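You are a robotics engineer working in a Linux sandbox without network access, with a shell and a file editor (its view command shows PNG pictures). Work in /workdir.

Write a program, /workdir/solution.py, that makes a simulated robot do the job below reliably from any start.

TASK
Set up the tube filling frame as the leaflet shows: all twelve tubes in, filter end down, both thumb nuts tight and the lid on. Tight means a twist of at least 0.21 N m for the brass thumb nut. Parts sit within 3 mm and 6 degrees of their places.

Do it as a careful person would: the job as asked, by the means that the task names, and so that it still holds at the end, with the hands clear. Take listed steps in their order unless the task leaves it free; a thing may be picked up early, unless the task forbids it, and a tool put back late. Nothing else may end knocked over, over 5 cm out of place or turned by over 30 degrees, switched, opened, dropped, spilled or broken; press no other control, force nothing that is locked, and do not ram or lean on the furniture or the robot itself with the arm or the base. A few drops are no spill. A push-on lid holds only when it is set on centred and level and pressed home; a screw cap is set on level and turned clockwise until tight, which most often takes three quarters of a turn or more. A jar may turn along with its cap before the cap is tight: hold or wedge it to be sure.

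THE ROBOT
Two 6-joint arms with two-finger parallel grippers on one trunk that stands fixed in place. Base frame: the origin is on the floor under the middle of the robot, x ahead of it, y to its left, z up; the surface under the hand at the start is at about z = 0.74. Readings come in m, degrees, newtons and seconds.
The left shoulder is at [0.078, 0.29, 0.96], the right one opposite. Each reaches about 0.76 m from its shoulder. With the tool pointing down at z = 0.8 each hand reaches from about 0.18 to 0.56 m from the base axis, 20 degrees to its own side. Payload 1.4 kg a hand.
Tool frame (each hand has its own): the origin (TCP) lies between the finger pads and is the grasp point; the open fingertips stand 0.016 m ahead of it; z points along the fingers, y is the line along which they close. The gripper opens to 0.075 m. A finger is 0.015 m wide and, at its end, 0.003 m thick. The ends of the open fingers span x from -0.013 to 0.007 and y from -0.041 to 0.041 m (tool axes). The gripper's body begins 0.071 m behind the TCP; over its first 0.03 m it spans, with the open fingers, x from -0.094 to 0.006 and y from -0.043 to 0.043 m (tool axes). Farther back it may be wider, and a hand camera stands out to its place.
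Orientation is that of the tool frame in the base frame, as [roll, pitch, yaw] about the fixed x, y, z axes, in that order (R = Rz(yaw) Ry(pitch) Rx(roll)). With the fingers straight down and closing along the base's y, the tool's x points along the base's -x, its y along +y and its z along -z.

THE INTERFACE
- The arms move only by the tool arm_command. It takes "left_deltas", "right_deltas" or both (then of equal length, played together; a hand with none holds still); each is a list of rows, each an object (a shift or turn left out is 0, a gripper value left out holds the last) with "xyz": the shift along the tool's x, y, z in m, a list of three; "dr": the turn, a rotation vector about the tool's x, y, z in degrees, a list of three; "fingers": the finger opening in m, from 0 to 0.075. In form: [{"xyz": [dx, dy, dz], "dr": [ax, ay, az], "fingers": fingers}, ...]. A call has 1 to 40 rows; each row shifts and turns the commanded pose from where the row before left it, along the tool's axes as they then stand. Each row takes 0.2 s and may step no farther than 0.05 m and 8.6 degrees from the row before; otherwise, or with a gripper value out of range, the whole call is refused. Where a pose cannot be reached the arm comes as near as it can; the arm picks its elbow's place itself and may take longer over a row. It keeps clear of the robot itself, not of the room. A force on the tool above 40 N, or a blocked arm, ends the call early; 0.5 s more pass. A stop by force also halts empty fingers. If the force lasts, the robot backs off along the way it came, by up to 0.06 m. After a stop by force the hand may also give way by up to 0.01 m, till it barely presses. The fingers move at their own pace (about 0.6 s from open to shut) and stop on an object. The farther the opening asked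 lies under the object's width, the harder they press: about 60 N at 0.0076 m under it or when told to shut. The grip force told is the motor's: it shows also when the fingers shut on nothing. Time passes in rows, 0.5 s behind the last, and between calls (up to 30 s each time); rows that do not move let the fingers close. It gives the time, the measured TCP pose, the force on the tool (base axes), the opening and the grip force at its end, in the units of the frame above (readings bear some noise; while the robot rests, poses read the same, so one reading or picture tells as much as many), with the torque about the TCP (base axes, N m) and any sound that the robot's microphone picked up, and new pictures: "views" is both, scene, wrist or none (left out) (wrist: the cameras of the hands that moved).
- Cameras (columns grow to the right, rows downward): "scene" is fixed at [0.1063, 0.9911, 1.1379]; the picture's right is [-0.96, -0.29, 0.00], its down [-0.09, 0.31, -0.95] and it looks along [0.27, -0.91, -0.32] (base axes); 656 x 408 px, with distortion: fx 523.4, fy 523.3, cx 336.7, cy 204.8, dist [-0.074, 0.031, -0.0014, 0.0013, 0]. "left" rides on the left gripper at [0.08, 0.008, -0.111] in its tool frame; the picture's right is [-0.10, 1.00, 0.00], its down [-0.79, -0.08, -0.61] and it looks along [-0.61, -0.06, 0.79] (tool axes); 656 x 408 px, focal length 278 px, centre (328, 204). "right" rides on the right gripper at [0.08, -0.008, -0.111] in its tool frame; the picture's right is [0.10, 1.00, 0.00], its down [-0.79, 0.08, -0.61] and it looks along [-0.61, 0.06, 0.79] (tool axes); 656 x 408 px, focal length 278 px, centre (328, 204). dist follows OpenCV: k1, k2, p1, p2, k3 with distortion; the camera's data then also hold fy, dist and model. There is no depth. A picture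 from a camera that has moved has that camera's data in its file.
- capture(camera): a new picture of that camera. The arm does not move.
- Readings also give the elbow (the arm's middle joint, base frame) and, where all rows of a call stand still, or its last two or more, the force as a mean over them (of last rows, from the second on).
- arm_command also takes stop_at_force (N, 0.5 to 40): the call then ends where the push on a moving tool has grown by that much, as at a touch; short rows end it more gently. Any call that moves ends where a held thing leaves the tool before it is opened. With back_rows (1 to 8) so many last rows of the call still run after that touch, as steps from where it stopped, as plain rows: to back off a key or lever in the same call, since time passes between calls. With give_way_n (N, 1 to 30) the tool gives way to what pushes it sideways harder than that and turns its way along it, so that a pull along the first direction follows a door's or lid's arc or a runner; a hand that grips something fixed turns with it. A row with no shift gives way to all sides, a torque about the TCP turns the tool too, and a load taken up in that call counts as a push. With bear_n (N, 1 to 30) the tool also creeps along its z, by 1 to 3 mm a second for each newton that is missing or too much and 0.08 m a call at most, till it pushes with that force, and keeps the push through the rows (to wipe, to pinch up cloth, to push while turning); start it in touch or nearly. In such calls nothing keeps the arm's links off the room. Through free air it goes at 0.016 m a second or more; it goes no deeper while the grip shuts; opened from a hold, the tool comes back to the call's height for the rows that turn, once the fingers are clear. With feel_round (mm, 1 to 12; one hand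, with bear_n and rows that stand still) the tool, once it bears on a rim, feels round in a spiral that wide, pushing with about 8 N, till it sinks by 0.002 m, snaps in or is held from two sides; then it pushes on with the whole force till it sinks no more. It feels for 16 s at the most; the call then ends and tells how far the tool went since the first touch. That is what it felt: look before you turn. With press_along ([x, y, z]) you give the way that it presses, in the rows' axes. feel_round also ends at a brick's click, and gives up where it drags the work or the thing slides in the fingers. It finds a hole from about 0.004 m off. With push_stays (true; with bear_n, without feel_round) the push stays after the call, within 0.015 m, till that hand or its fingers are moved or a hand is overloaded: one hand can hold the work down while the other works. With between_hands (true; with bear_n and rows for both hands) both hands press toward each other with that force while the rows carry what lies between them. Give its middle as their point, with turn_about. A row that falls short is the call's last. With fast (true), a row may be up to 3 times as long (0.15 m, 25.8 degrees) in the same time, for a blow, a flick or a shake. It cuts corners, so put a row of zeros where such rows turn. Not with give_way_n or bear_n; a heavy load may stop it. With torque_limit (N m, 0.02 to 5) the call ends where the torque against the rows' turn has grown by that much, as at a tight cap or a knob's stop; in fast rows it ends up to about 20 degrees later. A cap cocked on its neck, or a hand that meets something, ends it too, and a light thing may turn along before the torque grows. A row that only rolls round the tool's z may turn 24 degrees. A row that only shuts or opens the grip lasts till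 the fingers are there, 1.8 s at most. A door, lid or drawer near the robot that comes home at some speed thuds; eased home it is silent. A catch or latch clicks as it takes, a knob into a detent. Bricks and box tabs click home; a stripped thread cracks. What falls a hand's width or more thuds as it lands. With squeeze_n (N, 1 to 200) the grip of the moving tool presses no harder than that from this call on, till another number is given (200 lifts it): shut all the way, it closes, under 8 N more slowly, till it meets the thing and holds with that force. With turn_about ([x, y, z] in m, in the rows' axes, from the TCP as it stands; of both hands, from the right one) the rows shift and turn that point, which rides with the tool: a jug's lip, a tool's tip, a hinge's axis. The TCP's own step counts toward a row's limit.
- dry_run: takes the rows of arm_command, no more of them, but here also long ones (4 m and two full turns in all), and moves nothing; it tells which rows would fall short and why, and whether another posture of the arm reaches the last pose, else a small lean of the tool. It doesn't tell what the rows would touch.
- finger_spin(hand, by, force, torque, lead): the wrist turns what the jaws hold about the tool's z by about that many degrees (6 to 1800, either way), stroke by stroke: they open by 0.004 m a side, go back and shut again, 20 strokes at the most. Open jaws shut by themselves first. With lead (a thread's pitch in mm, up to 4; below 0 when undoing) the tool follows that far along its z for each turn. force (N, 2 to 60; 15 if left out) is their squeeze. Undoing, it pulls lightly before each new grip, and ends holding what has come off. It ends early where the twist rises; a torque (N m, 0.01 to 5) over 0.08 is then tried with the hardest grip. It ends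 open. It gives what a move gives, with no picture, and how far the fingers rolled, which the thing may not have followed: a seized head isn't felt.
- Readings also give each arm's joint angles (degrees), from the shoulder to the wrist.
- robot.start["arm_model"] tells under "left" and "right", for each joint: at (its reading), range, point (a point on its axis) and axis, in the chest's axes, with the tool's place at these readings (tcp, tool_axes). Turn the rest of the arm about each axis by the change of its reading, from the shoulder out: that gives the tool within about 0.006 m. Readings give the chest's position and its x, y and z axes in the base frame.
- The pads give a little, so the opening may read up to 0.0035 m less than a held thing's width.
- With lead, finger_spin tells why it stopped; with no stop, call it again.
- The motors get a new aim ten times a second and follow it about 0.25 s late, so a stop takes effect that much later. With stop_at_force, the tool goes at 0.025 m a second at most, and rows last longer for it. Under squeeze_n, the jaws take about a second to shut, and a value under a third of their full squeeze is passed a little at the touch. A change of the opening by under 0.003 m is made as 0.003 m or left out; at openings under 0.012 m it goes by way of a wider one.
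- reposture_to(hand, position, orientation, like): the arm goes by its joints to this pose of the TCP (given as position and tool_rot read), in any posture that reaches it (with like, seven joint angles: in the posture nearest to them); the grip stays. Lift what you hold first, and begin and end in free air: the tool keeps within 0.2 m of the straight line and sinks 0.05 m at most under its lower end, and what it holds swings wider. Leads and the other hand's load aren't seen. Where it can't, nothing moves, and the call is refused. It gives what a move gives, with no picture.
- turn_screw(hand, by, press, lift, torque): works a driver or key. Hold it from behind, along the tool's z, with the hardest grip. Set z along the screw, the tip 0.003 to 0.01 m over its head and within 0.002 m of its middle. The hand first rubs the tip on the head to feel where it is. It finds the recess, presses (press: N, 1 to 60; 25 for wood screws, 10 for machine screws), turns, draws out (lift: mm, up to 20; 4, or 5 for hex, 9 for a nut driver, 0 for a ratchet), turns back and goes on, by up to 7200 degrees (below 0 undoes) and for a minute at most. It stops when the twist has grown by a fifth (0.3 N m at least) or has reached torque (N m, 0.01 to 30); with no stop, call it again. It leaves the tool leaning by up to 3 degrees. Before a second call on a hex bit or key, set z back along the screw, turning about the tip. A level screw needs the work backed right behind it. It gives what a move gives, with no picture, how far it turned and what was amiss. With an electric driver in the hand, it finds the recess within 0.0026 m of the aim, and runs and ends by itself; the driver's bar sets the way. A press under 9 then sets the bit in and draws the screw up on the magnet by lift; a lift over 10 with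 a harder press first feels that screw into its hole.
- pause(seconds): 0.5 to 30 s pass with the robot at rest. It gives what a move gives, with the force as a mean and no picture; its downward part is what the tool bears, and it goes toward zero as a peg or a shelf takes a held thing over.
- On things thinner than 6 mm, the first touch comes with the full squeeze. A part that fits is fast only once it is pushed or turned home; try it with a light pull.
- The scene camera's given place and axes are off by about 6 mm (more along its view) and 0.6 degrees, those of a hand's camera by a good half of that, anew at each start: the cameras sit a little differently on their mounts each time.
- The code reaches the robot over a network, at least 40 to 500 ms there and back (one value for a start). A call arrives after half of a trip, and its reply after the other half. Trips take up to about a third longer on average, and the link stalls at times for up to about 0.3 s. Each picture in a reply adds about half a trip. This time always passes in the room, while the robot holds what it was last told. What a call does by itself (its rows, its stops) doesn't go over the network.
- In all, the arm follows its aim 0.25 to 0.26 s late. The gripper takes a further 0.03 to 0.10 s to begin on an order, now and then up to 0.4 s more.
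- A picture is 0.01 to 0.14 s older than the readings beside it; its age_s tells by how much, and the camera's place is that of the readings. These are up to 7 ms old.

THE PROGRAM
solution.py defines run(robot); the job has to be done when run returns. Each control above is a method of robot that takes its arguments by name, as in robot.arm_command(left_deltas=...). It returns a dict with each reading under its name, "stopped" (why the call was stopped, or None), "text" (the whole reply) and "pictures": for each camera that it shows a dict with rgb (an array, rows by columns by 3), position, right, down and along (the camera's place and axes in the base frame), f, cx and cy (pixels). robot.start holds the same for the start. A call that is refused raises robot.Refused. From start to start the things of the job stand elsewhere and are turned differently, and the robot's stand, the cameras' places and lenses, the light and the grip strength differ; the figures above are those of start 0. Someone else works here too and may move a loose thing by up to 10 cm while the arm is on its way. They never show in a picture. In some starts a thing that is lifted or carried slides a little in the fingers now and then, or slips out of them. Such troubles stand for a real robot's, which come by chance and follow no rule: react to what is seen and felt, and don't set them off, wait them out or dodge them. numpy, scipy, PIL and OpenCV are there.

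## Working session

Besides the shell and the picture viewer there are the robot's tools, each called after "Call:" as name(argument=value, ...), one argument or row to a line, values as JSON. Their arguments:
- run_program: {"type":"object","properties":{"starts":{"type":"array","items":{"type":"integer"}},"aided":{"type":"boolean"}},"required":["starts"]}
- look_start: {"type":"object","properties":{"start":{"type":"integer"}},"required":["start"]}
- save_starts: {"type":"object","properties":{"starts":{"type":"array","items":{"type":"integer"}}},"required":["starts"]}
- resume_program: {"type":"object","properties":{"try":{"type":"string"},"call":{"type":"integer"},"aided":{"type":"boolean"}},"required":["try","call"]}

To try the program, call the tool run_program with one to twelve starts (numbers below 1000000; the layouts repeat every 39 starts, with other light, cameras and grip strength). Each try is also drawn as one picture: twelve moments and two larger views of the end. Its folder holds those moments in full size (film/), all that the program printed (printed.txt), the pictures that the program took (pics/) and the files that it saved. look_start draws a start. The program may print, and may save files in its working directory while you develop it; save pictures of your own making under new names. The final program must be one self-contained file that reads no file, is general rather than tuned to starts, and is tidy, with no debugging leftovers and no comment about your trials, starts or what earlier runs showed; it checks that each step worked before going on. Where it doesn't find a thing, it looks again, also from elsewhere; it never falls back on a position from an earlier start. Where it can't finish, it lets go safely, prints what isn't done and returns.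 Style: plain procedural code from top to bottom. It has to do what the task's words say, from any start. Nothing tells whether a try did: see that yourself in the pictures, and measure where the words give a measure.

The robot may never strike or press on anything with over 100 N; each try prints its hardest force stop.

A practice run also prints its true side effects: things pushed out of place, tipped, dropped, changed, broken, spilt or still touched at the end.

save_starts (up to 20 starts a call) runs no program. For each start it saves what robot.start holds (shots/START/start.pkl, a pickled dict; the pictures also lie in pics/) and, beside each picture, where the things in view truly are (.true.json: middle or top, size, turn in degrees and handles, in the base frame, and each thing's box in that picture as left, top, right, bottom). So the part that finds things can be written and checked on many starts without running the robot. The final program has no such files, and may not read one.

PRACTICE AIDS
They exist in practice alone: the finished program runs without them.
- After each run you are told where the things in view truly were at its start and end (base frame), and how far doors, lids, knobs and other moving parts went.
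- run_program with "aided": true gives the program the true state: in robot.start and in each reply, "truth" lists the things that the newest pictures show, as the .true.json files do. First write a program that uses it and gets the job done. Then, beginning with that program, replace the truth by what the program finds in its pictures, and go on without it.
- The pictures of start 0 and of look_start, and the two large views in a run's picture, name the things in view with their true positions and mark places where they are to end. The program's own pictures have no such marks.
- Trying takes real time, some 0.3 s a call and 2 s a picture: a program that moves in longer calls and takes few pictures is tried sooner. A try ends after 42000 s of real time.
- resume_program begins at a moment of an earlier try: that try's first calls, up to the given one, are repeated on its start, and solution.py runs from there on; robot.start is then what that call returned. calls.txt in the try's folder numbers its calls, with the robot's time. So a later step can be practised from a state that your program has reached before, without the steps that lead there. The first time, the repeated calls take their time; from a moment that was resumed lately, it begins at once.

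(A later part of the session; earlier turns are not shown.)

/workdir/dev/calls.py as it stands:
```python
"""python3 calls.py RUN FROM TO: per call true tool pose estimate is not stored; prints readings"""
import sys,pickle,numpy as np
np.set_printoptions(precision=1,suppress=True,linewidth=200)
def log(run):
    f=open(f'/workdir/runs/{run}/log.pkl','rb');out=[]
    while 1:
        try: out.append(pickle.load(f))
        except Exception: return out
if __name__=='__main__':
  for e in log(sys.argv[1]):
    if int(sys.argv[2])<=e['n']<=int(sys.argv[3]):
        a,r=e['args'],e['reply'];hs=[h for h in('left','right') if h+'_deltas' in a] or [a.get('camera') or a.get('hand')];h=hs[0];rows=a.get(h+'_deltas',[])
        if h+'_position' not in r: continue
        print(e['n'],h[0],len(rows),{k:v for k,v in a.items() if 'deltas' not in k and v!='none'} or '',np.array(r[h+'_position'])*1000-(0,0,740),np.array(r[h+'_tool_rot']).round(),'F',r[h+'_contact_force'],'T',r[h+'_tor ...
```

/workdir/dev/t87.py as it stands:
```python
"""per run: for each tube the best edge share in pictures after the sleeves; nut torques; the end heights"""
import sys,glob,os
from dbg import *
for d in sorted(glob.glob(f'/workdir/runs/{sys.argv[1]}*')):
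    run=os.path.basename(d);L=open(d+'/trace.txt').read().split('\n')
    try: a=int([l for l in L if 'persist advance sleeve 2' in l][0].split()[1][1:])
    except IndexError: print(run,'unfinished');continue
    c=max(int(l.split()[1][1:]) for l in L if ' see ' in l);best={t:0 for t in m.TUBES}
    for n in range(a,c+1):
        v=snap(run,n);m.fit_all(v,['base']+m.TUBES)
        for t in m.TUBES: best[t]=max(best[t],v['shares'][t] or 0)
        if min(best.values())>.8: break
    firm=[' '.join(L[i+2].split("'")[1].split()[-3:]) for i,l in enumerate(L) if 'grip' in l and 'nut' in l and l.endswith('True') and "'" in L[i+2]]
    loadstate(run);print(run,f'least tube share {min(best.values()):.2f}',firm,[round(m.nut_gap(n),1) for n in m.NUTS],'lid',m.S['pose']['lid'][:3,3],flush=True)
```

```bash
cd /workdir; cat src/d_move.py src/h_end.py
```

```text
# ---------------------------------------------------------------- moving

FRICTION = np.array([0.03, 0.22, 0.1, 0.4, 0.36, 0.45]) * DEG
STIFFNESS = np.array([80, 80, 80, 10, 10, 10])
ELBOW_SCATTER = 0.22 * DEG


def pointing(x, y, z, yaw, tilt=0, lean=0):
    """A tool pose with the fingers down, tilted away from the camera and leaning toward one finger (degrees)."""
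    return shift(x, y, z) @ turn(2, yaw * DEG) @ turn(1, (180 - tilt) * DEG) @ turn(0, lean * DEG)


def control(name, **arguments):
    try:
        note_readings(getattr(S["robot"], name)(**arguments))
    except S["robot"].Refused as refusal:
        raise RuntimeError(f"the robot refuses: {refusal}") from refusal
    return S["reply"]


def command(hand, aims, fingers=None, look=False, **options):
    """Send rows that lead the commanded pose through these joint readings."""
    for start in range(0, len(aims), 40):
        poses = link_frames(hand, np.vstack([S["aim"][hand], aims[start:start + 40]]))[6]
        steps = [to_step(step) for step in inverse(poses[:-1]) @ poses[1:]]
        rows = [dict(xyz=(step[3:] / 1000).round(7).tolist(), dr=(step[:3] / DEG).round(5).tolist()) for step in steps]
        if fingers is not None and start == 0:
            rows[0]["fingers"] = fingers / 1000
        views = "wrist" if look and start + 40 >= len(aims) else "none"
        reply = control("arm_command", **{hand + "_deltas": rows}, views=views, **options)
        S["aim"][hand] = aims[start:start + 40][-1]
        if reply["stopped"] or "out of reach" in reply["text"]:
            S["aim"][hand], S["slack"][hand], S["bias"][hand] = S["joints"][hand], np.zeros(6), np.zeros(6)
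            if not reply["stopped"]:
                # as after a stop, make the commanded pose the measured one
                control("reposture_to", hand=hand, position=reply[hand + "_position"],
                        orientation=reply[hand + "_tool_rot"], like=reply[hand + "_joint angles"])
            if reply["stopped"] or np.any(np.round(steps, 6)):
                raise RuntimeError(reply["stopped"] or "out of reach")
    return picture(hand, reply["pictures"]) if look else None


def picture(hand, pictures=()):
    if hand not in pictures:
        pictures = S["robot"].capture(camera=hand)["pictures"]
    return make_view(hand, pictures[hand])


def set_fingers(hand, opening, rows=2, look=False, **options):
    return command(hand, np.tile(S["aim"][hand], (rows, 1)), opening, look, **options)


def timed(hand, leg, speed):
    """One posture for each row of a leg, easing in and out."""
    poses = link_frames(hand, leg)[6]
    turns = np.arccos((((poses[1:, :3, :3] * poses[:-1, :3, :3]).sum((1, 2)) - 1) / 2).clip(-1, 1))
    gaps = np.maximum(length(np.diff(poses[:, :3, 3], axis=0)) / speed, turns / (min(7.5, 0.4 * speed) * DEG))
    gaps = np.maximum(gaps, abs(np.diff(leg, axis=0)).max(1) / (8 * DEG))
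    progress = np.r_[0, np.cumsum(gaps + 1e-9)]
    for count in itertools.count(1):
        paces = np.minimum(1, np.minimum(np.arange(count) + 1, count - np.arange(count)) / 3)
        if paces.sum() >= progress[-1]:
            marks = np.cumsum(paces) / paces.sum() * progress[-1]
            return np.array([np.interp(marks, progress, column) for column in leg.T]).T


def drive(hand, readings, bias=None, rest=1, **options):
    """Move through joint readings, the first being the present ones, aiming ahead of the joints' friction.

    The aim keeps its present offset from the readings, unless another is given for the end.
    """
    offset, slack, aims = S["aim"][hand] - S["slack"][hand] - readings[0], S["slack"][hand], []
    offsets = np.linspace(offset, offset if bias is None else bias, len(readings))
    for before, after, offset in zip(readings, readings[1:], offsets[1:]):
        slack = np.where(abs(after - before) > 0.01 * DEG, FRICTION * np.sign(after - before), slack)
        aims.append(after + offset + slack)
    S["slack"][hand] = slack
    return command(hand, np.clip(aims + aims[-1:] * rest, JOINT_LOW - 4 * DEG, JOINT_HIGH + 4 * DEG), **options)


def droop(hand, joints):
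    """How far the aim has to lie beyond these readings to bear the hand's load."""
    return -gravity_torques(hand, joints, loads(hand)) / STIFFNESS


def learn_bias(hand):
    """At rest in free air, note how far the readings stay behind the aim."""
    lag = S["aim"][hand] - S["slack"][hand] - S["joints"][hand] - droop(hand, S["joints"][hand])
    S["bias"][hand] = (S["bias"][hand] + lag.clip(-3 * DEG, 3 * DEG)) / 2


def follow(hand, legs, speeds=40, afresh=False, **options):
    """Move along legs of true joint angles at so many mm a row. Afresh, the aim sheds what a touch has added."""
    angles = np.vstack([legs[0][:1]] + [timed(hand, *each) for each in zip(legs, np.broadcast_to(speeds, len(legs)))])
    if joint_room(hand, angles).min() < min(-4 * DEG, joint_room(hand, angles[0]) - 3 * DEG):
        raise RuntimeError(f"the {hand} arm can't reach there")
    readings = np.array([readings_at(hand, each) for each in angles])
    return drive(hand, readings, S["bias"][hand] + droop(hand, readings[-1]) if afresh else None, **options)


def slide(hand, goal, speed=12, **options):
    """Move the tool straight to a pose."""
    return follow(hand, [straight(hand, tool(hand), goal)], speed, **options)


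def travel(hand, goal, opening=None, look=False):
    """Move the tool to a pose by a free way, slowly near things. The fingers change their opening only in free air."""
    legs = route(hand, goal, S["opening"][hand] if opening is None else max(opening, S["opening"][hand]))
    legs = [(leg, speed) for leg, speed in zip(legs, [24] + [30 if children(hand) else 42] * (len(legs) - 2) + [16])
            if abs(leg[-1] - leg[0]).max() > 0.02 * DEG]
    if opening is not None and abs(opening - S["opening"][hand]) > 2 and len(legs) > 1:
        follow(hand, *zip(legs.pop(0)), rest=0)
    if not legs:
        return set_fingers(hand, opening, look=look)
    view = follow(hand, *zip(*legs), True, rest=2, fingers=opening, look=look)
    learn_bias(hand)
    return view


def rise(hand, look=False):
    """Take the hand and its load up into free air."""
    if not any(ways(hand, [tool(hand)], S["opening"][hand])):
        follow(hand, [escape(hand)], 8, afresh=True)
    return travel(hand, above(hand, tool(hand), S["opening"][hand]), look=look)


def levers(hand, point):
    """How a point of the tool moves with each joint."""
    pose, jacobian = true_tool(hand, S["joints"][hand])
    twists = jacobian[:, ARM_SLOT[hand]][:, OFFSET]
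    return np.cross(twists[:3].T, apply(pose, point)).T + twists[3:]


def bear(hand, force, point=(0, 0, 0)):
    """Stay in place and push with a force in N, by aiming as far beyond as the soft joints give."""
    joints = S["joints"][hand]
    bias = S["bias"][hand] + droop(hand, joints) + force @ levers(hand, point) / 1000 / STIFFNESS
    drive(hand, np.tile(joints, (6, 1)), bias)


def touches(hand):
    return S["reply"][hand + "_contact_force"][2] > 10


def creep(hand, point, miss):
    """Shift a point of the tool a little in free air, sparing the sticky wrist joints."""
    if touches(hand):
        raise RuntimeError(f"the {hand} hand has met something")
    arm = levers(hand, point)[:, :3]
    change = np.pad(np.linalg.solve(arm.T @ arm + 25 ** 2 * np.eye(3), arm.T @ miss), (0, 3))
    if abs(change).max() > 15 * DEG:
        raise RuntimeError(f"the {hand} hand is far from its aim")
    drive(hand, S["joints"][hand] + np.linspace(0, change, 2 + int(length(miss) / 4)), rest=0)


def settle(hand, goal, point=(0, 0, 0), within=1.0, turned=1.5):
    """Correct the tool till a point of it is where the goal has it. Gives whether it was there already.

    The elbow comes to rest somewhere else after every move, so its share of the miss is only partly made up for.
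    """
    for attempt in range(5):
        miss, scatter = apply(goal, point) - apply(tool(hand), point), ELBOW_SCATTER * levers(hand, point)[:, 2]
        weighted = np.linalg.solve(within ** 2 * np.diag([1, 1, 4]) + np.outer(scatter, scatter), miss)
        if length(to_step(inverse(tool(hand)) @ goal)[:3]) > turned * DEG and attempt < 3:
            slide(hand, goal, 4, rest=2)
        elif miss @ weighted > 1:
            creep(hand, point, 0.9 * miss - 0.35 * scatter * (scatter @ weighted))
        else:
            return attempt == 0
    return False


def park(hand):
    goal = pointing(230, 440 * SIDE[hand], 270, 35 * SIDE[hand])
    if length(tool(hand)[:3, 3] - goal[:3, 3]) > 40:
        travel(hand, goal)


# ---------------------------------------------------------------- looking

# x, y, z, yaw, tilt and lean of the left hand; the right one mirrors them
SURVEY = ((290, 130, 245, -5, 0, 0), (440, 110, 215, -20, 18, 0), (480, 330, 215, -70, 15, -12),
          (520, 380, 215, 15, 22, 0), (340, 230, 215, 60, 0, 10), (280, 440, 235, -10, -6, 0))


def fit_all(view, names):
    view["shares"].update({name: fit(view, name) for name in list(names)})


def missing():
    return [name for name in PARTS[:10] if name not in S["pose"]]


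def pin_room(name):
    """Pictures tell only how things lie to each other. Take one part's pose as given, lest all drift off the map."""
    jacobian = where_with_jacobian(name)[1]
    cross = S["cov"] @ jacobian.T
    shrink(cross, jacobian @ cross, np.diag(spread((90, 90, 0.1), (0.7, 0.7, 100)) ** -2))


def survey():
    """Look over the table with both hands, find all parts and learn the errors of the arms."""
    S["ground"] = with_robot(160)
    for hand in SIDE:
        fit(make_view(hand, S["robot"].start["pictures"][hand]), hand)
    for hand in SIDE:
        fit(set_fingers(hand, 0, 5, look=True, squeeze_n=10), hand)
    prior, views = remember(), []
    park("right")
    for hand, side in SIDE.items():
        for x, y, z, yaw, tilt, lean in SURVEY[::side]:
            views.append(travel(hand, pointing(x, side * y, z, side * yaw, tilt, side * lean), look=True))
        park(hand)
    for number, play in enumerate((8, 4, 1, 1)):
        S["fits"].clear()
        for view in views:
            age_filter(view["hand"], np.inf, play)
            fit_all(view, S["pose"])
            for name in missing():
                if name in ("block", "pad", "lid", "base") and number < 3:
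                    note_camera(view)
                    detect([view], name)
            note_camera(view)
        if number == 2:
            map_table(views)
            for name, _ in itertools.product(missing(), range(3)):
                if name not in S["pose"]:
                    detect(views, name)
        else:
            solve_afresh(views, prior, max(1, play / 2))
    map_table(views)
    for name in children(None)[:1]:
        pin_room(name)




# ---------------------------------------------------------------- nuts, lid and the whole job

TRAY_PLATE, PITCH, STROKE_OPENING = 9, 1.25, 39
# torques in N m, as read: of a nut that is down, and the most that the wrist's friction takes
DOWN_TWIST, MOST_FRICTION = 0.15, 0.13
# torques beyond that friction: the aim, what will do where the grip slips, and the limit
TWIST, LEAST_TWIST, TWIST_LIMIT = 0.32, 0.25, 0.55


def stroke_plan(name):
    """The longest clockwise turn that a hand can give a nut: its cost, the hand, and the tool's poses about the nut.

    A nearly straight arm holds its height badly, so it is only used where nothing else will do.
    """
    maps, centre, plans = obstacles([name]), upright(name), [(np.inf, None, None)]
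    for hand, tilt, (least_bend, toll) in itertools.product(SIDE, (0, 8, 16, 25, 35, 45), ((47, 0), (41, 1), (0, 3))):
        tools = turn(2, azimuth(hand, centre) + np.arange(100, -101, -5) * DEG) @ gripping(-2, 16.5, 0, tilt)
        angles = true_joints(hand, centre @ tools)
        good = ((pose_costs(hand, centre @ tools, STROKE_OPENING, maps) < IMPOSSIBLE)
                & (joint_room(hand, angles) > 3 * DEG) & (angles[:, 2] > least_bend * DEG))
        tools = tools[max(np.split(np.arange(len(good)), np.flatnonzero(~good)), key=len)[1:]]
        if len(tools) > 6 and pose_costs(hand, shift(0, 0, 40) @ centre @ tools[len(tools) // 2]) < IMPOSSIBLE:
            plans.append((30 / len(tools) + tilt / 40 + toll, hand, tools))
    return min(plans, key=lambda plan: plan[0])


def nut_gap(name):
    return (where(name) - where("tray"))[2, 3] - TRAY_PLATE


def swing(hand, name, tools, end, speed=40, **options):
    """Turn the hand about a nut, from the nearest of these poses to the one with this number."""
    start = (tools[:, :3, :3] * tool(hand)[:3, :3]).sum((1, 2)).argmax()
    numbers = np.r_[np.arange(start, end, 1 if end > start else -1)[1:], end]
    angles = true_joints(hand, upright(name) @ tools[numbers])
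    return follow(hand, [np.vstack([angles_now(hand), angles])], speed, **options)


def stroke(hand, name, tools, enough=None):
    """Grip a nut and turn it. Gives how far the hand turned, and the torques that it felt.

    A light grip turns it in one go, and slips once it is down. Where a torque is asked for, a firm grip turns it
    step by step, till that has been felt twice.
    """
    observe(swing(hand, name, tools, 0, look=True, rest=2))
    for _ in range(3):
        settle(hand, upright(name) @ tools[0], within=1.2)
        if abs(upright(name) @ tools[0] - tool(hand))[2, 3] < 3:
            break
    grip(hand, name, bool(enough))
    start, twists = tool(hand), [0]
    try:
        for end in range(1, len(tools)) if enough else [len(tools) - 1]:
            swing(hand, name, tools, end, 5 if enough else 40, torque_limit=TWIST_LIMIT)
            twists.append(S["reply"][hand + "_torque"][2])
            if enough and sorted(twists)[-2] > enough:
                break
    except RuntimeError:
        twists.append(TWIST_LIMIT * ("torque" in (S["reply"]["stopped"] or "")))
    set_fingers(hand, STROKE_OPENING, 3)
    turned = (heading(start) - heading(tool(hand)) + 0.5) % (2 * np.pi) - 0.5
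    S["pose"][name][2, 3] -= np.clip(nut_gap(name), 0, PITCH * max(turned, 0) / (2 * np.pi))
    loosen(name, spread(0, (0, 0, 0.5)))
    return turned, twists[1:]


def run_down(hand, name, tools):
    """Turn a nut till it is felt or seen to be down. Gives the torque that the wrist's friction took."""
    left, twists = np.inf, []
    while left > 0 and not (twists and twists[-1] > DOWN_TWIST and nut_gap(name) < 1):
        turned, felt = stroke(hand, name, tools)
        left, twists = min(left - max(turned, 0.5), 2 * np.pi * (nut_gap(name) / PITCH + 1.5)), twists + felt
    return min(np.median(twists), MOST_FRICTION)


def tighten(name):
    """Screw a nut down, first putting it back if it has come off. Gives whether it is tight on the tray."""
    if not advance(name):
        return False
    _, hand, tools = stroke_plan(name)
    if hand is None:
        raise RuntimeError("no hand can turn the nut")
    middle = len(tools) // 2
    make_room(hand, upright(name) @ tools)
    if not approach(hand, name, inverse(where(name)) @ upright(name) @ tools[middle], STROKE_OPENING):
        return False
    come_down(hand, upright(name) @ tools[middle])
    friction, twists = run_down(hand, name, tools), [0]
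    for _ in range(2 + 80 // len(tools)):
        twists = sorted(twists + stroke(hand, name, tools, friction + TWIST)[1])
        if twists[-2] > friction + TWIST:
            break
    observe(swing(hand, name, tools, middle, look=True, rest=2))
    rise(hand)
    if twists[-2] < friction + LEAST_TWIST or nut_gap(name) > 2:
        raise RuntimeError("the nut doesn't come tight")
    return True


def assemble(done):
    """Do the leaflet's steps, and note each one that is done."""
    if "survey" not in done:
        survey()
        done.append("survey")
    for step in STEPS[len(done):]:
        if step == "base":
            persist(station_base)
        elif step.startswith("tight"):
            persist(tighten, step[6:])
        else:
            persist(advance, next_tube() if kind(step) == "tube" else step)
        done.append(step)


def withdraw(hand):
    """Set down what a hand still holds, and take it away from the work."""
    free_hand(hand)
    set_down_strays(children(OTHER[hand]))
    park(hand)


STEPS = ["survey", "base", "pad", "block"] + TUBES + SLEEVES + ["tray"] + NUTS + ["tight " + n for n in NUTS] + ["lid"]


def run(robot):
    begin(robot)
    done = []
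    try:
        assemble(done)
    except MISHAPS as mishap:
        print("Giving up:", mishap, "- not done:", ", ".join(STEPS[len(done):]))
    for hand in sorted(SIDE, key=children, reverse=True):
        try:
            withdraw(hand)
        except MISHAPS as mishap:
            print(f"The {hand} hand isn't clear:", mishap)
```

```bash
cd /workdir; cat src/c_space.py
```

```text
# ---------------------------------------------------------------- free space

CELL, GRID_CORNER, GRID_SHAPE = 2.0, np.array([-100.0, -800.0]), (550, 850)
GRID = np.dstack([*(GRID_CORNER[:, None, None] + CELL * np.indices(GRID_SHAPE)), np.zeros(GRID_SHAPE)])
# margins sideways and upward: for grasps, for narrow ways, for wide ways, and round the centres of the arm's balls
MARGINS = ((4, 0.9), (12, 12), (24, 25), (56, 55))
SMALL_PARTS_TOP = 60
HAND_BALLS = np.array([(-44, 0, -120, 45), (-45, 0, -60, 68), (-12, 0, -10, 45), (45, 0, -120, 25), (88, 0, -120, 25)])
BALL_RADII = np.r_[[radius for _, _, radius in ARM_BALLS], HAND_BALLS[:, 3]]


def cells(points):
    index = ((points[..., :2] - GRID_CORNER) / CELL + 0.5).astype(int)
    return index[..., 0].clip(0, GRID_SHAPE[0] - 1), index[..., 1].clip(0, GRID_SHAPE[1] - 1)


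def distance_from(mask):
    return CELL * cv2.distanceTransform((~mask).astype(np.uint8), cv2.DIST_L2, 5)


def lattice(low, high, spacing):
    """Points on the faces of a box."""
    axes = [np.linspace(a, b, int(np.ceil((b - a) / spacing)) + 1) for a, b in zip(low, high)]
    points = np.stack(np.meshgrid(*axes), -1).reshape(-1, 3)
    return points[((points == low) | (points == high)).any(1)]


def solid_points(solid):
    form, _, x, y, half_x, half_y, bottom, top = solid
    if form != "rod":
        return lattice((x - half_x, y - half_y, bottom), (x + half_x, y + half_y, top), 14)
    return np.array([(x + half_x * np.cos(a), y + half_y * np.sin(a), z) for a in np.arange(12) * np.pi / 6
                     for z in np.linspace(bottom, top, 4)])


PART_POINTS = {part: [solid_points(solid) for solid in solids] for part, solids in SOLIDS.items()}
BODY_POINTS = np.vstack([lattice(low, high, 11) for low, high in HAND_BOXES])
FINGER_POINTS = np.array([(x, y, z) for z in (16, 12, 8, 3, -2, -8, -14, -21, -29, -37, -45, -53, -61)
                          for front, back, thickness in [[np.interp(-z, -FINGER[:, 0], row) for row in FINGER.T[1:]]]
                          for x in np.linspace(back, front, 2 + int((front - back) / 9)) for y in (0, thickness)])


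def hand_points(hand, opening):
    finger = FINGER_POINTS + (0, opening / 2, 0)
    return np.vstack([finger, finger * (1, -1, 1), BODY_POINTS * (1, SIDE[hand], 1)])


def part_points(name):
    """Points on a part and on all that it carries, in its own frame."""
    carried = [apply(S["pose"][child], part_points(child)) for child in children(name)]
    return np.vstack(PART_POINTS[kind(name)] + carried)


def carrier(name):
    """The hand that carries a part, or None."""
    return name if name is None or name in SIDE else carrier(S["parent"][name])


def part_heights(names):
    heights = np.zeros(GRID_SHAPE, np.float32)
    shapes = [apply(where(name), points) for name in names for points in PART_POINTS[kind(name)]]
    for points in sorted(shapes, key=lambda shape: shape[:, 2].max()):
        hull = cv2.convexHull(((points[:, :2] - GRID_CORNER)[:, ::-1] * 16 / CELL).round().astype(np.int32))
        cv2.fillConvexPoly(heights, hull, float(points[:, 2].max()), shift=4)
    return heights


def standing(skip=()):
    return [name for name in S["pose"] if carrier(name) is None and name not in skip]


def with_robot(heights):
    x, y = GRID[..., 0], GRID[..., 1]
    return np.where(x > 170, heights, np.where((x < 100) & (abs(y) < 70), 900, 150)).astype(np.float32)


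def map_table(views):
    """Find the bare table by its wood. What stands behind it is taken to be tall, the more so the farther back.

    The strips that the parts themselves hide count as bare.
    """
    votes, chances = np.zeros((2,) + GRID_SHAPE)
    for view in views:
        points = apply(inverse(view["camera"]), GRID)
        index = pixel_index(view, project(view, points))
        seen = (points[..., 2] > 50) & (length(points) < 2.8 * view["camera"][2, 3]) & ~known_pixels(view, ())[index]
        votes += seen & (view["maps"][WOOD][index] > 0.6)
        chances += seen
    wood = (votes > 0.3 * chances) | (distance_from(part_heights(standing()) > 0) < np.where(chances, 12, 40))
    wood = distance_from(distance_from(distance_from(wood) > 3) > 12) < 9
    contours = cv2.findContours(wood.astype(np.uint8), cv2.RETR_EXTERNAL, cv2.CHAIN_APPROX_NONE)[0]
    bare = cv2.fillPoly(np.zeros(GRID_SHAPE, np.uint8), [max(contours, key=cv2.contourArea)], 1) > 0
    behind = ~bare & (bare.cumsum(0) > 0)
    aside = ~bare.any(0)
    heights = np.where(behind, np.minimum(100 + 2.5 * distance_from(~behind), 300), 110 * aside)
    S.update(ground=with_robot(heights), inland=distance_from(~bare) - distance_from(bare))


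def obstacles(skip=()):
    """For each margin, the height that a point has to keep."""
    heights, maps, reached = np.maximum(S["ground"], part_heights(standing(skip))), [], 0
    disc = np.hypot(*np.indices((5, 5)) - 2) < 2.3
    for sideways, upward in MARGINS:
        heights, reached = cv2.dilate(heights, disc.astype(np.uint8), iterations=(sideways - reached) // 4), sideways
        maps.append(np.maximum(heights, SMALL_PARTS_TOP * (sideways == 24)) + upward)
    return maps


def balls(hand, angles):
    centres = [arm_balls(hand, angles), apply(link_frames(hand, angles)[6], HAND_BALLS[:, :3])]
    return apply(stand_error(hand), np.concatenate(centres, -2))


def tool_poses(hand, angles):
    return stand_error(hand) @ link_frames(hand, angles)[6]


def angles_now(hand):
    return true_joints(hand, tool(hand))


def crowding(hand, angles, points, maps, level):
    """For rows of joint angles, how many of these tool points and of the arm's balls come too near to things.

    The wrist also has to stay ahead of the shoulder's axis, where the arm would change its posture.
    """
    places = apply(tool_poses(hand, angles).astype(np.float32), points)
    centres = balls(hand, angles)[:, :len(ARM_BALLS)]
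    lower, wide = np.where((points[:, 2] < -10) & (level == 0), 4, 0), 12 * (level == 2)
    at_shoulder = (length(places[..., :2] - SHOULDER[hand][:2, 3]) < 95 + wide) & (places[..., 2] < 290 + wide)
    wrists = (link_frames(hand, angles)[4] - SHOULDER[hand])[:, :2, 3]
    folded = wrists[:, 0] * np.cos(angles[:, 0]) + wrists[:, 1] * np.sin(angles[:, 0]) < 70 + wide
    return ((at_shoulder | (places[..., 2] - lower < maps[level][cells(places)])).sum(1)
            + (centres[..., 2] < maps[3][cells(centres)]).sum(1) + folded)


def arm_gap(hand, angles):
    """For rows of joint angles, the gap to the other arm and to what that carries."""
    other = OTHER[hand]
    held = [apply(where(name), part_points(name)[::9]) for name in children(other)]
    centres = np.vstack([balls(other, angles_now(other))] + held)
    radii = np.r_[BALL_RADII, np.zeros(len(centres) - len(BALL_RADII))]
    return (length(balls(hand, angles)[:, :, None] - centres) - BALL_RADII[:, None] - radii).min((1, 2))


def line(start, end, step=3 * DEG):
    return np.linspace(start, end, 2 + int(abs(end - start).max() / step))


def straight(hand, start, end):
    """Joint angles along a straight way of the tool."""
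    step = to_step(inverse(start) @ end)
    count = 2 + int(length(step[3:]) / 8 + length(step[:3]) / (3 * DEG))
    return true_joints(hand, np.array([start @ to_pose(share * step) for share in np.linspace(0, 1, count)]))


def way_out(hand, pose, points, maps, level):
    """The way from a pose up into free air, as joint angles.

    Where it has to, it bends toward the shoulder or back along the fingers; a narrow way may also bend aside.
    """
    rises, room = np.arange(0, 240, 8), min(0, joint_room(hand, true_joints(hand, pose)))
    rooms = (room - 0.2 * DEG, max(room - 2.5 * DEG, -3.5 * DEG))
    inward, slants = (SHOULDER[hand] - pose)[:3, 3], np.array((45, -45, 90, -90) if level == 1 else ())
    backs = unit(np.vstack([inward, -pose[:3, 2], apply(turn(2, slants * DEG), inward)])[:, :2])
    bends = ((0, 0), (0.25, 40), (0.25, 16), (0.7, 40), (0.7, 16), (1.5, 40), (0.7, 0), (0.7, 72))
    for least_room, back, (slope, knee) in itertools.product(rooms, backs, bends):
        angles = true_joints(hand, shift(*np.outer(back, slope * np.maximum(rises - knee, 0)), rises) @ pose)
        angles = angles[np.cumprod(joint_room(hand, angles) > least_room) > 0]
        free = np.flatnonzero(crowding(hand, angles, points, maps, level) == 0)
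        if len(free) and not (slope and crowding(hand, angles[1 + knee // 8:free[0] + 1], points, maps, 0).any()):
            return angles[:free[0] + 1]
    return None


def connect(hand, start, end, points, maps, level):
    """Legs in joint space from one free posture to another, found by growing a random tree from each."""
    least_gap = min(60, *arm_gap(hand, np.array([start, end])) - 1)

    def free(first, second):
        angles = line(first, second, 2 * DEG)
        return all((crowding(hand, some, points, maps, level) == 0).all() and (arm_gap(hand, some) > least_gap).all()
                   for some in (angles[::-5], angles))

    def nearest(tree, angles):
        return tree[length((np.array([way[-1] for way in tree]) - angles) * (1, 1, 1, 0.6, 0.5, 0.3)).argmin()]

    trees, random = ([[start]], [[end]]), np.random.default_rng(0)
    way = [start, end] if free(start, end) else None
    for attempt in range(0 if way else 900):
        target = start + random.uniform(-0.2, 1.2) * (end - start) + random.normal((0, -0.4, 0, 0, 0, 0), 0.3)
        target[3] = np.pi - random.uniform(-10, 55) * DEG - target[1] - target[2]
        branch = nearest(trees[attempt % 2], target)
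        target = branch[-1] + (target - branch[-1]) * min(1, random.uniform(0.1, 0.9) / length(target - branch[-1]))
        if joint_room(hand, target) > 5 * DEG and free(branch[-1], target):
            trees[attempt % 2].append(branch + [target])
            other = nearest(trees[1 - attempt % 2], target)
            if free(target, other[-1]):
                way = (branch + [target] + other[::-1])[::-1 if attempt % 2 else 1]
                break
    legs = []
    while way and len(way) > 1:
        last = next((i for i in range(len(way) - 1, 1, -1) if free(way[0], way[i])), 1)
        legs, way = legs + [line(way[0], way[last])], way[last:]
    return legs


def load_points(hand, opening):
    """Points of a hand and of what it holds, in the tool's frame."""
    held = [apply(S["pose"][name], part_points(name)) for name in children(hand)]
    return np.vstack([hand_points(hand, opening)] + held)


def escape(hand):
    """For a hand with no plain way up: the steepest of many short joint moves that end in free air."""
    maps, points, start = obstacles(), load_points(hand, S["opening"][hand]), angles_now(hand)
    legs = np.linspace(start, start + S["random"].normal(0, (3, 8, 12, 8, 3, 3), (3000, 6)) * DEG, 10, axis=1)
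    rooms = joint_room(hand, legs)
    legs = legs[(rooms.min(1) > min(rooms[0, 0], 0) - 0.2 * DEG) & (rooms[:, -1] > 2 * DEG)]
    steps = apply(tool_poses(hand, legs[:, 1]), points[::20]) - apply(tool(hand), points[::20])
    for leg in legs[np.argsort(-unit(steps)[..., 2].min(1))]:
        if crowding(hand, leg[-1:], points, maps, 1)[0] == 0:
            touching, gaps = crowding(hand, leg, points, maps, 0), arm_gap(hand, leg)
            if touching.max() == touching[0] and gaps.min() > min(60, gaps[0] - 1):
                return leg
    raise RuntimeError(f"no free air over the {hand} hand")


def ways(hand, poses, opening):
    """For wide margins and then for narrow ones: the ways out of these poses, with what is needed to join them."""
    maps, points = obstacles(), load_points(hand, opening)
    for level in (2, 1):
        legs = [way_out(hand, pose, points, maps, level) for pose in poses]
        if all(leg is not None for leg in legs):
            yield legs, (points, maps, level)


def above(hand, pose, opening):
    """The nearest pose in free air over this one."""
    for (leg,), _ in ways(hand, [pose], opening):
        return tool_poses(hand, leg[-1])
    raise RuntimeError(f"no free air over the {hand} hand's goal")


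def route(hand, goal, opening):
    """Legs in joint space that take the hand and its load out, across and down to a pose."""
    for (out, back), space in ways(hand, (tool(hand), goal), opening):
        across = connect(hand, out[-1], back[-1], *space)
        if across:
            return [out] + across + [back[::-1]]
    raise RuntimeError(f"no free way for the {hand} hand")
```

```bash
cd /workdir; sed -n 1,165p src/e_plan.py; cat src/f_watch.py
```

```text
# ---------------------------------------------------------------- grasps and seats

IMPOSSIBLE = 20
WIDTH = {"base": 8, "pad": 56, "block": 56, "tray": 56, "tube": 8, "sleeve": 22, "nut": 28.5, "lid": 20}
OPENING = {"base": 32, "pad": 75, "block": 75, "tray": 75, "tube": 22, "sleeve": 40, "nut": 46, "lid": 40}
# what a part rests on in the frame, at which places and height, and how far it goes down to get there
SEATS = {
    "pad": ("base", [(0, 0)], 16, POST_TOP - 16),
    "block": ("base", [(0, 0)], 24, POST_TOP - 24),
    "tube": ("block", BLOCK_HOLES, 0, 30),
    "sleeve": ("base", [(x, 0) for x in POSTS], 54, POST_TOP - 54),
    "tray": ("base", [(0, 0)], 125, POST_TOP - 125),
    "nut": ("base", [(x, 0) for x in POSTS], 141, POST_TOP - 141),
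    "lid": ("tray", [(0, 0)], 17.5, 6),
}
YAWS = np.arange(0, 360, 15)
PINCH_OPENING = 29


def gripping(x, lowest, yaw, tilt, lean=0):
    """A tool pose with the pads about a point this far ahead of a part's middle, and the lower tip at this height."""
    pose = pointing(0, 0, 0, 0, tilt, lean)
    tips = apply(pose, corners((-5, -39, 16), (7, 39, 16)))
    return turn(2, yaw * DEG) @ shift(x - 6 * pose[0, 2], -6 * pose[1, 2], lowest - tips[:, 2].min()) @ pose


def grasp_table(part):
    """The tool's poses on a part as it takes it and as it then holds it, and what each grasp costs.

    The shallow grasps on a toppled part leave the hand room to lean over the table.
    """
    tilts = (-8, 0, 9, 18, 27, 36, 44)
    across = [(side * t, side, np.sin(t * DEG), abs(np.cos(t * DEG)))
              for t in (32, 40, 48, 56, 66, 78, 90, 103, 116, 128.5, 135, 143) for side in (1, -1)]
    on_nut = [(-2.5, 15.5, 0, t, 0, abs(t - 10) / 25) for t in (0, 10, 20, 30, 40, 49, 56)]
    on_nut += [(-2.5 * np.sign(t), 14, 0, t, 0, 2 + abs(t) / 25) for t in (-70, -55, -42, -30, 64, 76)]
    rows = {
        "tube": [(0, 72, 0, t, 0, abs(t - 16) / 20) for t in (10, 16, 23, 30, 36, 42, 47)],
        "sleeve": [(-3, np.clip(1.3 * t, 38, 52), 0, t, 0, abs(t - 20) / 30) for t in (0, 10, 20, 30, 40, 50, 58, 68)]
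        + [(4, 6 - 0.75 * t, 0, t, 0, 3) for t in (-66, -57, -48, -40)],
        "toppled sleeve": [(side * (depth - 10 * sin - 6 * cos), 33, 0, t, 0, (8 - depth) / 1.5 + abs(t - 55) / 80)
                           for t, side, sin, cos in across for depth in (8, 3, -2)],
        "nut": on_nut,
        "toppled nut": on_nut + [(side * (depth - 10 * sin), 19 - 6 * sin, 0, t, 0, 6 - depth / 2)
                                 for t, side, sin, _ in across for depth in (2, -2)],
        "lid": [(-2, 12.5, yaw, t, 0, t / 40) for yaw in YAWS[:12] for t in (0, 15, 30, 42, 53)],
        "pad": [(x, 1.5, 0, t, 0, abs(t) / 40 + abs(x) / 70) for x in (2, -30, -58) for t in tilts],
        "block": [(x, 6 - abs(lean) / 4, 0, t, lean, abs(t) / 40 + abs(x) / 30 + abs(lean) / 8)
                  for x in (2, -25) for t in tilts for lean in (0, -8, 8, -15, 15)],
        "tray": [(x, 2.5, 0, t, lean, abs(t) / 40 + abs(x) / 30 + abs(lean) / 6)
                 for x in (0, -35) for t in tilts for lean in (0, -9, 9)],
    }[part]
    taking = np.array([gripping(*row[:5]) for row in rows])
    return taking, taking @ turn(0, -np.array(rows)[:, 4] * DEG), np.array(rows)[:, 5]


GRASPS = {part: grasp_table(part) for part in [*SEATS, "toppled sleeve", "toppled nut"]}


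def grasps_on(name):
    """The grasps for a part as it now stands or lies."""
    return GRASPS["toppled " + kind(name) if kind(name) in RESTS and toppled(where(name)) else kind(name)]


def symmetries(name):
    return turn(2, (YAWS if kind(name) in ("tube", "sleeve", "nut") else np.array([0, 180])) * DEG)


def spun(name, poses, grasps):
    """Tool poses for part poses, by grasp and by the turns that leave the part the same."""
    return poses[..., None, None, :, :] @ (symmetries(name) @ grasps[:, None])


def pose_costs(hand, poses, opening=0, maps=None):
    """What tool poses cost for being near the joints' limits, postures that have failed, and things in the maps."""
    angles = true_joints(hand, poses)
    room = joint_room(hand, angles) / DEG
    costs = np.where(room > 0, 1.5 * ramp(room, 16, 0) ** 2, IMPOSSIBLE - room / 4)
    costs += 0.15 * abs(angles[..., 4:]).sum(-1) + 1.5 * (room > 0) * ramp(angles[..., 2], 48 * DEG, 32 * DEG) ** 2
    for failed_hand, posture in S["failures"][1:]:
        costs += 2 * (failed_hand == hand) * ramp(length(angles - posture), 25 * DEG, 10 * DEG)
    if maps is not None and (room > 0).any():
        points = hand_points(hand, opening)
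        touching, near = (crowding(hand, angles[room > 0], points, maps, level) for level in (0, 1))
        costs[room > 0] += IMPOSSIBLE * (touching > 0) + np.minimum(near / 60, 2)
    return costs


def table_costs(hand, name, poses, grasps, maps=None):
    """The cost of taking a part from, or setting it on, these poses; by pose, grasp and turn."""
    tools = spun(name, poses, grasps)
    lifted = shift(0, 0, 30 if kind(name) == "tube" else 15) @ tools
    return np.maximum(pose_costs(hand, tools, OPENING[kind(name)], maps), pose_costs(hand, lifted))


def seat_costs(hand, name, seats, grasps, maps):
    """The cost of seating a part, by seat, grasp and turn, and how far above its seat it has to be let go."""
    tools, depth = spun(name, seats, grasps), SEATS[kind(name)][3]
    sliding = kind(name) in ("pad", "block", "sleeve")
    drops = np.arange(0, 61, 6) if sliding else np.array([8 * (name in TUBES)])
    costs = np.array([pose_costs(hand, shift(0, 0, drop) @ tools, OPENING[kind(name)], maps) + drop / 25
                      for drop in drops])
    return costs.min(0) + pose_costs(hand, shift(0, 0, depth + 10) @ tools), drops[costs.argmin(0)]


def free_seats(name):
    """The places in the frame that are still open to a part. For a tube, those farthest from the hand come first."""
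    support, places, height, _ = SEATS[kind(name)]
    taken = [S["pose"][other][:2, 3] for other in children(support) if kind(other) == kind(name) and other != name]
    seats = np.array([shift(x, y, height) for x, y in places if all(length(spot - (x, y)) > 10 for spot in taken)])
    if kind(name) == "tube":
        distances = length((where(support) @ seats)[:, :3, 3] - SHOULDER[nearer_hand("rack")][:3, 3])
        return seats[[distances.argmax()]]
    return seats


def seat_poses(name):
    """The free seats in the room, also where the part below isn't in the frame yet."""
    support = SEATS[kind(name)][0]
    if support == "base" or seated(support):
        return where(support) @ free_seats(name)
    return where("base") @ shift(0, 0, SEATS[support][2]) @ free_seats(name)


def seated(name):
    return S["parent"].get(name) == SEATS[kind(name)][0]


def nearer_hand(name):
    return "left" if where(name)[1, 3] > 0 else "right"


def in_batches(rate, items):
    """Rate many items a few at a time, which spares memory."""
    return np.concatenate([rate(items[i:i + 200]) for i in range(0, len(items), 200)])


def best(costs):
    return np.unravel_index(costs.argmin(), costs.shape)


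def pick_costs(name, maps):
    taking, _, costs = grasps_on(name)
    return {hand: table_costs(hand, name, where(name), taking, maps) + costs[:, None] for hand in SIDE}


def grasp_poses(name, grasp, spin):
    """The tool's pose on a part as it takes it and as it then holds it."""
    return [symmetries(name)[spin] @ poses[grasp] for poses in grasps_on(name)[:2]]


def holds_on(name):
    """The tool's pose on a held part as it is and as it was meant to be, and whether these are nearly the same."""
    holds = np.array([inverse(S["pose"][name]), S["hold"][name]])
    return holds, (abs(to_step(inverse(holds[1]) @ holds[0])) < spread(6, 7)).all()


def direct_plan(name):
    """The cheapest way to take a part straight to its seat: cost, hand and grasp."""
    maps, holding, plans = obstacles(), grasps_on(name)[1], []
    for hand, picks in pick_costs(name, maps).items():
        costs = picks + seat_costs(hand, name, seat_poses(name), holding, maps)[0].min((0, 2))[:, None]
        plans.append((costs.min(), hand, grasp_poses(name, *best(costs))))
    return min(plans, key=lambda plan: plan[0])

# ---------------------------------------------------------------- keeping track of the parts

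SURE = 0.6
TABLE_MIDDLE = np.array([480.0, 50, 0])


def bulk(view, name):
    """Of a part and the long parts on it, those that a picture should show, the plainest first.

    The rack is faint against the table, so its tubes stand for it.
    """
    members = children(name) if name == "rack" else [name] + [child for child in children(name) if child in LONG_PARTS]
    return sorted((member for member in members if view["shares"][member] is not None),
                  key=view["weights"].get, reverse=True)


def agreement(view, name):
    """The share of their edges that fit."""
    weights = np.array([view["weights"][member] for member in bulk(view, name)])
    return weights @ [view["shares"][member] for member in bulk(view, name)] / max(weights.sum(), 1)


def off_centre(view, name):
    """Whether a part in the hand that took this picture is placed beside the fingers' middle, where it can't be."""
    return S["parent"][name] == view["hand"] and abs((S["pose"][name] @ S["hold"][name])[1, 3]) > 2.5


def refit(view, name, deviations, frame=None, slid=0, witnesses=()):
    """Fit a part that may have shifted a little, after it has slid this far along its length.

    Witnesses are other pictures with their shares so far; these may not fall by much.
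    """
    before, shares, needed = remember(), dict(view["shares"]), max(0.66, agreement(view, name) + 0.1)
    S["pose"][name] = S["pose"][name] @ shift(slid)
    loosen(name, deviations, frame)
    plainest = bulk(view, name)[0]
    share = fit(view, plainest, search=True)
    if (share or 0) >= SURE:
        fit_all(view, [member for member in family(name) if member != plainest])
        view["shares"][plainest] = share
        if (agreement(view, name) >= needed and not off_centre(view, name)
                and all((fit(other, name) or 0) > earlier - 0.1 for other, earlier in witnesses)):
            return True
    S.update(before)
    view["shares"] = shares
    return False


def refit_held(view, name):
    """Fit a part that has shifted or swung in the fingers. How far a long one has slid shows only to the other hand."""
    hand, witnesses = S["parent"][name], []
    changes = [(spread(4, 4),), (spread((2, 14, 2), (6, 1, 6)), tool(hand) @ shift(0, 0, 6))]
    if hand != view["hand"]:
        own = picture(hand)
        witnesses.append((own, fit(own, name) or 0))
        if name in LONG_PARTS:
            changes += [(spread((1, 3, 1), (8, 1, 3)), None, slid) for slid in (28, -28, 56, -56, 84, -84)]
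    for change in changes:
        if refit(view, name, *change, witnesses=witnesses):
            return


def observe(view):
    """Correct the filter by a picture. Notes which parts it shows in their places, and which it should have shown."""
    held = children("left") + children("right")
    for name in held:
        loosen(name, spread(0.25, 0.25))
    fit_all(view, S["pose"])
    if max((share for share in view["shares"].values() if share is not None), default=1) < SURE:
        view.update(picture(view["hand"]))
        fit_all(view, S["pose"])
    note_camera(view)
    for name in children(None) + held:
        pose, share = where(name), agreement(view, name)
        if share >= SURE or not bulk(view, name):
            continue
        if name in held:
            refit_held(view, name)
        elif length(pose[:3, 3] - view["camera"][:3, 3]) < 520 and not refit(view, name, on_table(3, 4)):
            if share < 0.4 and name != "rack" and detect([view], name, pose[:2, 3], 130, fallen=True):
                fit_all(view, family(name))
            elif share < 0.35:
                S["doubted"].add(name)
    view["hidden"] = {name for name, share in view["shares"].items() if share is None}
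    view["shown"] = {name for name, share in view["shares"].items() if max(share or 0, agreement(view, name)) >= SURE}
    S["doubted"] -= view["shown"]
    return view


def viewpoint(hand, points, owners, across):
    """A free pose from which this hand's camera has these points near and in plain sight, and its cost.

    It looks across a given direction if it can, and stays where it is unless another place is clearly better.
    """
    random, maps, count = S["random"], obstacles(), 2200
    centre = points.mean(0)
    yaws = azimuth(hand, shift(*centre)) / DEG + random.uniform(-85, 85, count)
    poses = pointing(0, 0, 0, yaws, random.uniform(-25, 50, count))
    rays = unit(np.c_[random.uniform((-0.8, -0.55), (0.8, -0.12), (count, 2)), np.ones(count)])
    rays *= random.uniform(200, 620, (count, 1))
    poses[:, :3, 3] = centre - apply(poses @ S["mount"][hand], rays[:, None])[:, 0]
    poses[0] = tool(hand)
    cameras, angles = poses @ S["mount"][hand], true_joints(hand, poses)
    local, sights = apply(inverse(cameras), points), centre - cameras[:, :3, 3]
    right, down = (local[..., :2] / np.maximum(local[..., 2:], 1)).transpose(2, 0, 1)
    framed = (abs(right) < 1.1) & (down > -0.68) & (down < np.minimum(0.7 * abs(right) - 0.1, 0.4))
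    costs = length(sights) / 100 + 8 * (1 - framed.mean(1)) + pose_costs(hand, poses) + 0.3 * length(angles - angles[0])
    if across is None:
        costs += random.uniform(0, 0.7, count) + 3 * (length(poses[:, :3, 3] - poses[0, :3, 3]) < 30)
    else:
        costs += 5 * (unit(sights) @ unit(across)) ** 2 + (1 if S["failures"] else -0.7) * (np.arange(count) == 0)
    chosen = np.argsort(costs)[:400]
    chosen = chosen[(costs[chosen] < IMPOSSIBLE) & (arm_gap(hand, angles[chosen]) > 75 - 12 * (chosen == 0))]
    chosen = chosen[(crowding(hand, angles[chosen], hand_points(hand, 0), maps, 2) == 0) | (chosen == 0)][:40]
    centres, found = balls(OTHER[hand], angles_now(OTHER[hand])), [(np.inf, None)]
    for i in chosen:
        sight = np.linspace(cameras[i, :3, 3], points, 15)[:-2]
        covered = (length(sight[:, :, None] - centres) < 0.8 * BALL_RADII).any((0, 2))
        faces = occluders(cameras[i])
        faces = [each[~np.isin(faces[2] // 10, [PARTS.index(name) for name in owners])] for each in faces]
        covered |= hidden(faces, local[i], np.full(len(points), -1))
        found.append((costs[i] + 8 * covered.mean(), poses[i]))
    return min(found, key=lambda each: each[0])


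def look_at(points, owners=(), hands=SIDE, across=None):
    """Take a picture of some points with the free hand that sees them better."""
    options = [(*viewpoint(hand, points, owners, across), hand) for hand in hands if not children(hand)]
    _, pose, hand = min(options, key=lambda option: option[0])
    if pose is None:
        raise RuntimeError("no place to look from")
    return observe(picture(hand) if np.allclose(pose, tool(hand)) else travel(hand, pose, 0, look=True))


def look_at_part(name):
    return look_at(apply(where(name), part_points(name)[::11]), family(name))


def forget(name):
    for member in family(name)[::-1]:
        S["last"][member] = where(member)[:3, 3]
        del S["pose"][member], S["parent"][member]
        S["doubted"].discard(member)


def confirm(name):
    """Look at a part, twice if need be. One that doesn't show is given up, unless it carries others."""
    if any(name in look_at_part(name)["shown"] for _ in range(2)):
        return True
    if not children(name):
        forget(name)
    return False


def search(name):
    """Find a part that isn't where it was thought to be: near its last place first, then all over the table."""
    centre, views = where(name)[:3, 3] if name in S["pose"] else S["last"].get(name, TABLE_MIDDLE), []
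    support = SEATS[kind(name)][0] if kind(name) in SEATS else None
    for seat in seat_poses(name) if support == "base" or support and seated(support) else ():
        if length(seat[:2, 3] - centre[:2]) < 20:
            set_pose(name, support, seat, spread(0.5, (0.5, 0.5, 2)))
            if confirm(name):
                return
    for radius in (60, 110, 110, 160, 220, 300, 700, 700, 700, 700, 700, 700):
        spots = GRID[::10, ::10][(S["inland"][::10, ::10] > 0)]
        spots = spots[length(spots[:, :2] - centre[:2]) < max(radius, length(spots[:, :2] - centre[:2]).min() + 60)]
        middle = spots[S["random"].integers(len(spots))] if radius > 150 else spots.mean(0)
        views = views[-5:] + [look_at(spots[length(spots - middle) < 120])]
        if len(views) > 1 and detect(views, name, centre[:2], radius + 60, fallen=True) and confirm(name):
            return
    raise RuntimeError(f"the {kind(name)} is nowhere to be seen")


def locate(name):
    """Make sure of where a part is."""
    if not confirm(name):
        search(name)


def clear_doubts():
    for name in PARTS:
        if name not in S["pose"]:
            search(name)
    for name in standing():
        if name in S["doubted"] and (name != "rack" or children(name)):
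            locate(name)
```

```bash
cd /workdir/dev; export PYTHONPATH=.:$PYTHONPATH; timeout 500 python3 t87.py 062; python3 calls.py 062_start1198 88 118 | cut -c1-230
```

```text
062_start1182 least tube share 0.89 ['0.30 0.43 0.51', 'and 3.0 degrees)'] [np.float64(-0.1), np.float64(0.1)] lid [ 0.75  0.14 15.99]
062_start1197 least tube share 0.83 ['0.38 0.46 0.42', '0.41 0.48 0.44'] [np.float64(-0.1), np.float64(0.4)] lid [-0.48  0.13 16.79]
062_start1198 unfinished
062_start1200 least tube share 0.92 ['0.37 0.44 0.50', '0.37 0.42 0.51'] [np.float64(-0.2), np.float64(0.2)] lid [-0.27 -0.02 16.94]
062_start1202 least tube share 0.90 ['0.38 0.52 0.51', '0.36 0.50 0.61'] [np.float64(0.0), np.float64(-0.2)] lid [ 0.78 -0.4  16.03]
062_start1203 least tube share 0.84 ['0.22 0.41 0.48', '0.30 0.41 0.58'] [np.float64(0.1), np.float64(0.2)] lid [ 0.08 -0.32 16.28]
062_start1204 least tube share 0.83 ['0.30 0.46 0.57', '0.33 0.46 0.55'] [np.float64(-0.1), np.float64(-0.1)] lid [ 0.4  -0.6  15.99]
062_start1205 least tube share 0.86 ['0.21 0.34 0.42', '0.38 0.47 0.52'] [np.float64(-0.2), np.float64(-0.1)] lid [ 0.24  0.43 15.82]
062_start1208 least tube share 0.88 ['0.30 0.45 0.49', '0.33 0.46 0.48'] [np.float64(-0.3), np.float64(0.1)] lid [ 0.72 -0.79 16.  ]
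062_start1228 least tube share 0.81 ['and 4.0 degrees)', '0.27 0.45 0.52'] [np.float64(-0.0), np.float64(-0.6)] lid [ 0.11 -0.41 16.1 ]
062_start1230 least tube share 0.86 ['0.38 0.53 0.57', '0.36 0.49 0.62'] [np.float64(0.1), np.float64(0.1)] lid [ 0.02  0.89 16.28]
062_start1234 least tube share 0.84 ['0.38 0.33 0.39', '0.34 0.45 0.43'] [np.float64(0.1), np.float64(-0.0)] lid [-0.2   0.26 16.73]
88 r 13  [550.4  82.4  35.1] [ 177.   45. -121.] F [-4.4, -3.5, 2.1] T [-0.04, 0.06, 0.04] o75.0 0.0 
89 r 1  [549.4  84.8  35.9] [ 177.   46. -120.] F [4.0, 2.4, -1.7] T [0.0, 0.04, 0.03] o75.0 0.1 
90 r 7  [548.9  84.4  25.4] [ 177.   46. -120.] F [-4.4, -3.8, 1.6] T [-0.01, 0.07, 0.06] o75.0 0.1 
91 r 1  [552.5  87.1  26. ] [ 178.   46. -120.] F [-6.8, -4.7, 1.8] T [-0.02, 0.04, 0.03] o75.0 0.1 
92 r 1  [550.5  85.6  23.1] [ 177.   46. -120.] F [5.8, 3.0, 0.4] T [-0.02, 0.13, 0.08] o75.0 0.1 
93 r 6 {'squeeze_n': 200} [550.4  85.   23.6] [ 177.   46. -120.] F [3.5, 0.8, 1.3] T [0.06, 0.01, 0.03] o52.1 59.2 
94 r 5  [555.7  86.4  42.2] [ 178.   46. -120.] F [4.5, 2.8, -3.9] T [-0.04, -0.05, 0.04] o52.1 59.0 
95 r 8 {'views': 'wrist'} [559.1  86.7 119. ] [ 179.   48. -119.] F [-1.9, -0.1, -3.7] T [-0.02, -0.01, -0.09] o52.1 59.3 
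96 r 17 {'views': 'wrist'} [368.  -39.2 196.2] [ 176.   46. -130.] F [3.6, 2.1, -0.4] T [-0.02, 0.16, -0.02] o52.1 59.1 
97 l 17 {'views': 'wrist'} [311.3 149.4 306.5] [178.  42. 132.] F [2.4, -1.1, 1.2] T [0.05, 0.03, 0.06] o0.0 45.7 
98 r 8  [369.2 -40.3 181.9] [ 177.   46. -129.] F [-0.8, -0.1, 1.6] T [-0.1, 0.08, 0.01] o52.1 58.9 
99 r 5  [367.1 -38.9 176.5] [ 177.   46. -128.] F [1.2, 0.6, -0.2] T [-0.12, 0.11, -0.09] o52.1 58.9 
100 r 4  [369.3 -39.3 177.2] [ 177.   46. -129.] F [-3.3, -2.3, -1.4] T [-0.05, -0.01, 0.04] o52.1 58.9 
103 r 4  [369.9 -40.5 178.3] [ 176.   46. -129.] F [0.0, 2.4, -4.3] T [-0.05, -0.07, -0.04] o52.1 59.3 
105 r 11 {'views': 'wrist'} [368.6 -41.9 160.3] [ 176.   45. -129.] F [-0.8, -0.4, 1.4] T [-0.12, 0.07, 0.0] o55.0 58.6 
107 r 19 {'stop_at_force': 28} [367.6 -40.4 142.3] [ 176.   46. -130.] F [-5.9, -5.6, 3.6] T [0.25, -0.24, -0.02] o55.0 59.3 stopped in row 8 (right hand): the force
108 r 7  [341.2 -68.  173. ] [ 174.   35. -131.] F [1.1, 1.2, -30.0] T [-0.05, 0.05, 0.04] o55.0 59.1 
109 l 2  [311.1 149.3 306.4] [178.  42. 132.] F [-0.1, 0.5, -0.1] T [0.01, 0.01, 0.02] o0.0 45.2 
110 r 19 {'views': 'wrist'} [340.8 -67.5 172.1] [ 175.   38. -132.] F [0.3, -2.0, -19.4] T [-0.2, 0.18, -0.03] o55.0 59.4 
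111 l 7 {'views': 'wrist'} [331.7 156.3 250.7] [-180.   44.  153.] F [0.1, -0.6, 1.1] T [0.02, 0.09, -0.09] o0.0 45.8 
112 l 9 {'views': 'wrist'} [256.9 127.6 279. ] [-176.   38.  172.] F [1.0, 0.5, -2.4] T [-0.08, 0.02, -0.05] o0.0 44.8 
113 l 10 {'views': 'wrist'} [403.2 185.2 192. ] [178.  29. 146.] F [-3.8, -0.4, -0.8] T [0.05, 0.04, 0.06] o0.0 45.5 
114 l 6 {'views': 'wrist'} [447.3 183.  211. ] [177.  36. 132.] F [-5.0, 0.1, -1.3] T [0.05, -0.03, 0.07] o0.0 45.2 
115 l 10 {'views': 'wrist'} [444.5 181.7 127.7] [180.   4. 163.] F [-5.3, 2.6, -0.4] T [-0.07, -0.03, -0.03] o0.0 45.7 
116 l 13 {'views': 'wrist'} [535.7 132.5 144. ] [176.  29. 102.] F [-1.0, 0.8, 0.7] T [0.09, 0.03, 0.05] o0.0 45.2 
117 l 20 {'views': 'wrist'} [278.1 160.6 165.4] [177.  18.  62.] F [-1.4, 0.8, 0.5] T [0.05, -0.02, 0.01] o0.0 45.6 
118 l 17 {'views': 'wrist'} [525.9 174.2 141.2] [175.  41.  98.] F [-4.2, 0.6, 0.4] T [0.07, -0.06, -0.01] o0.0 45.1 
```

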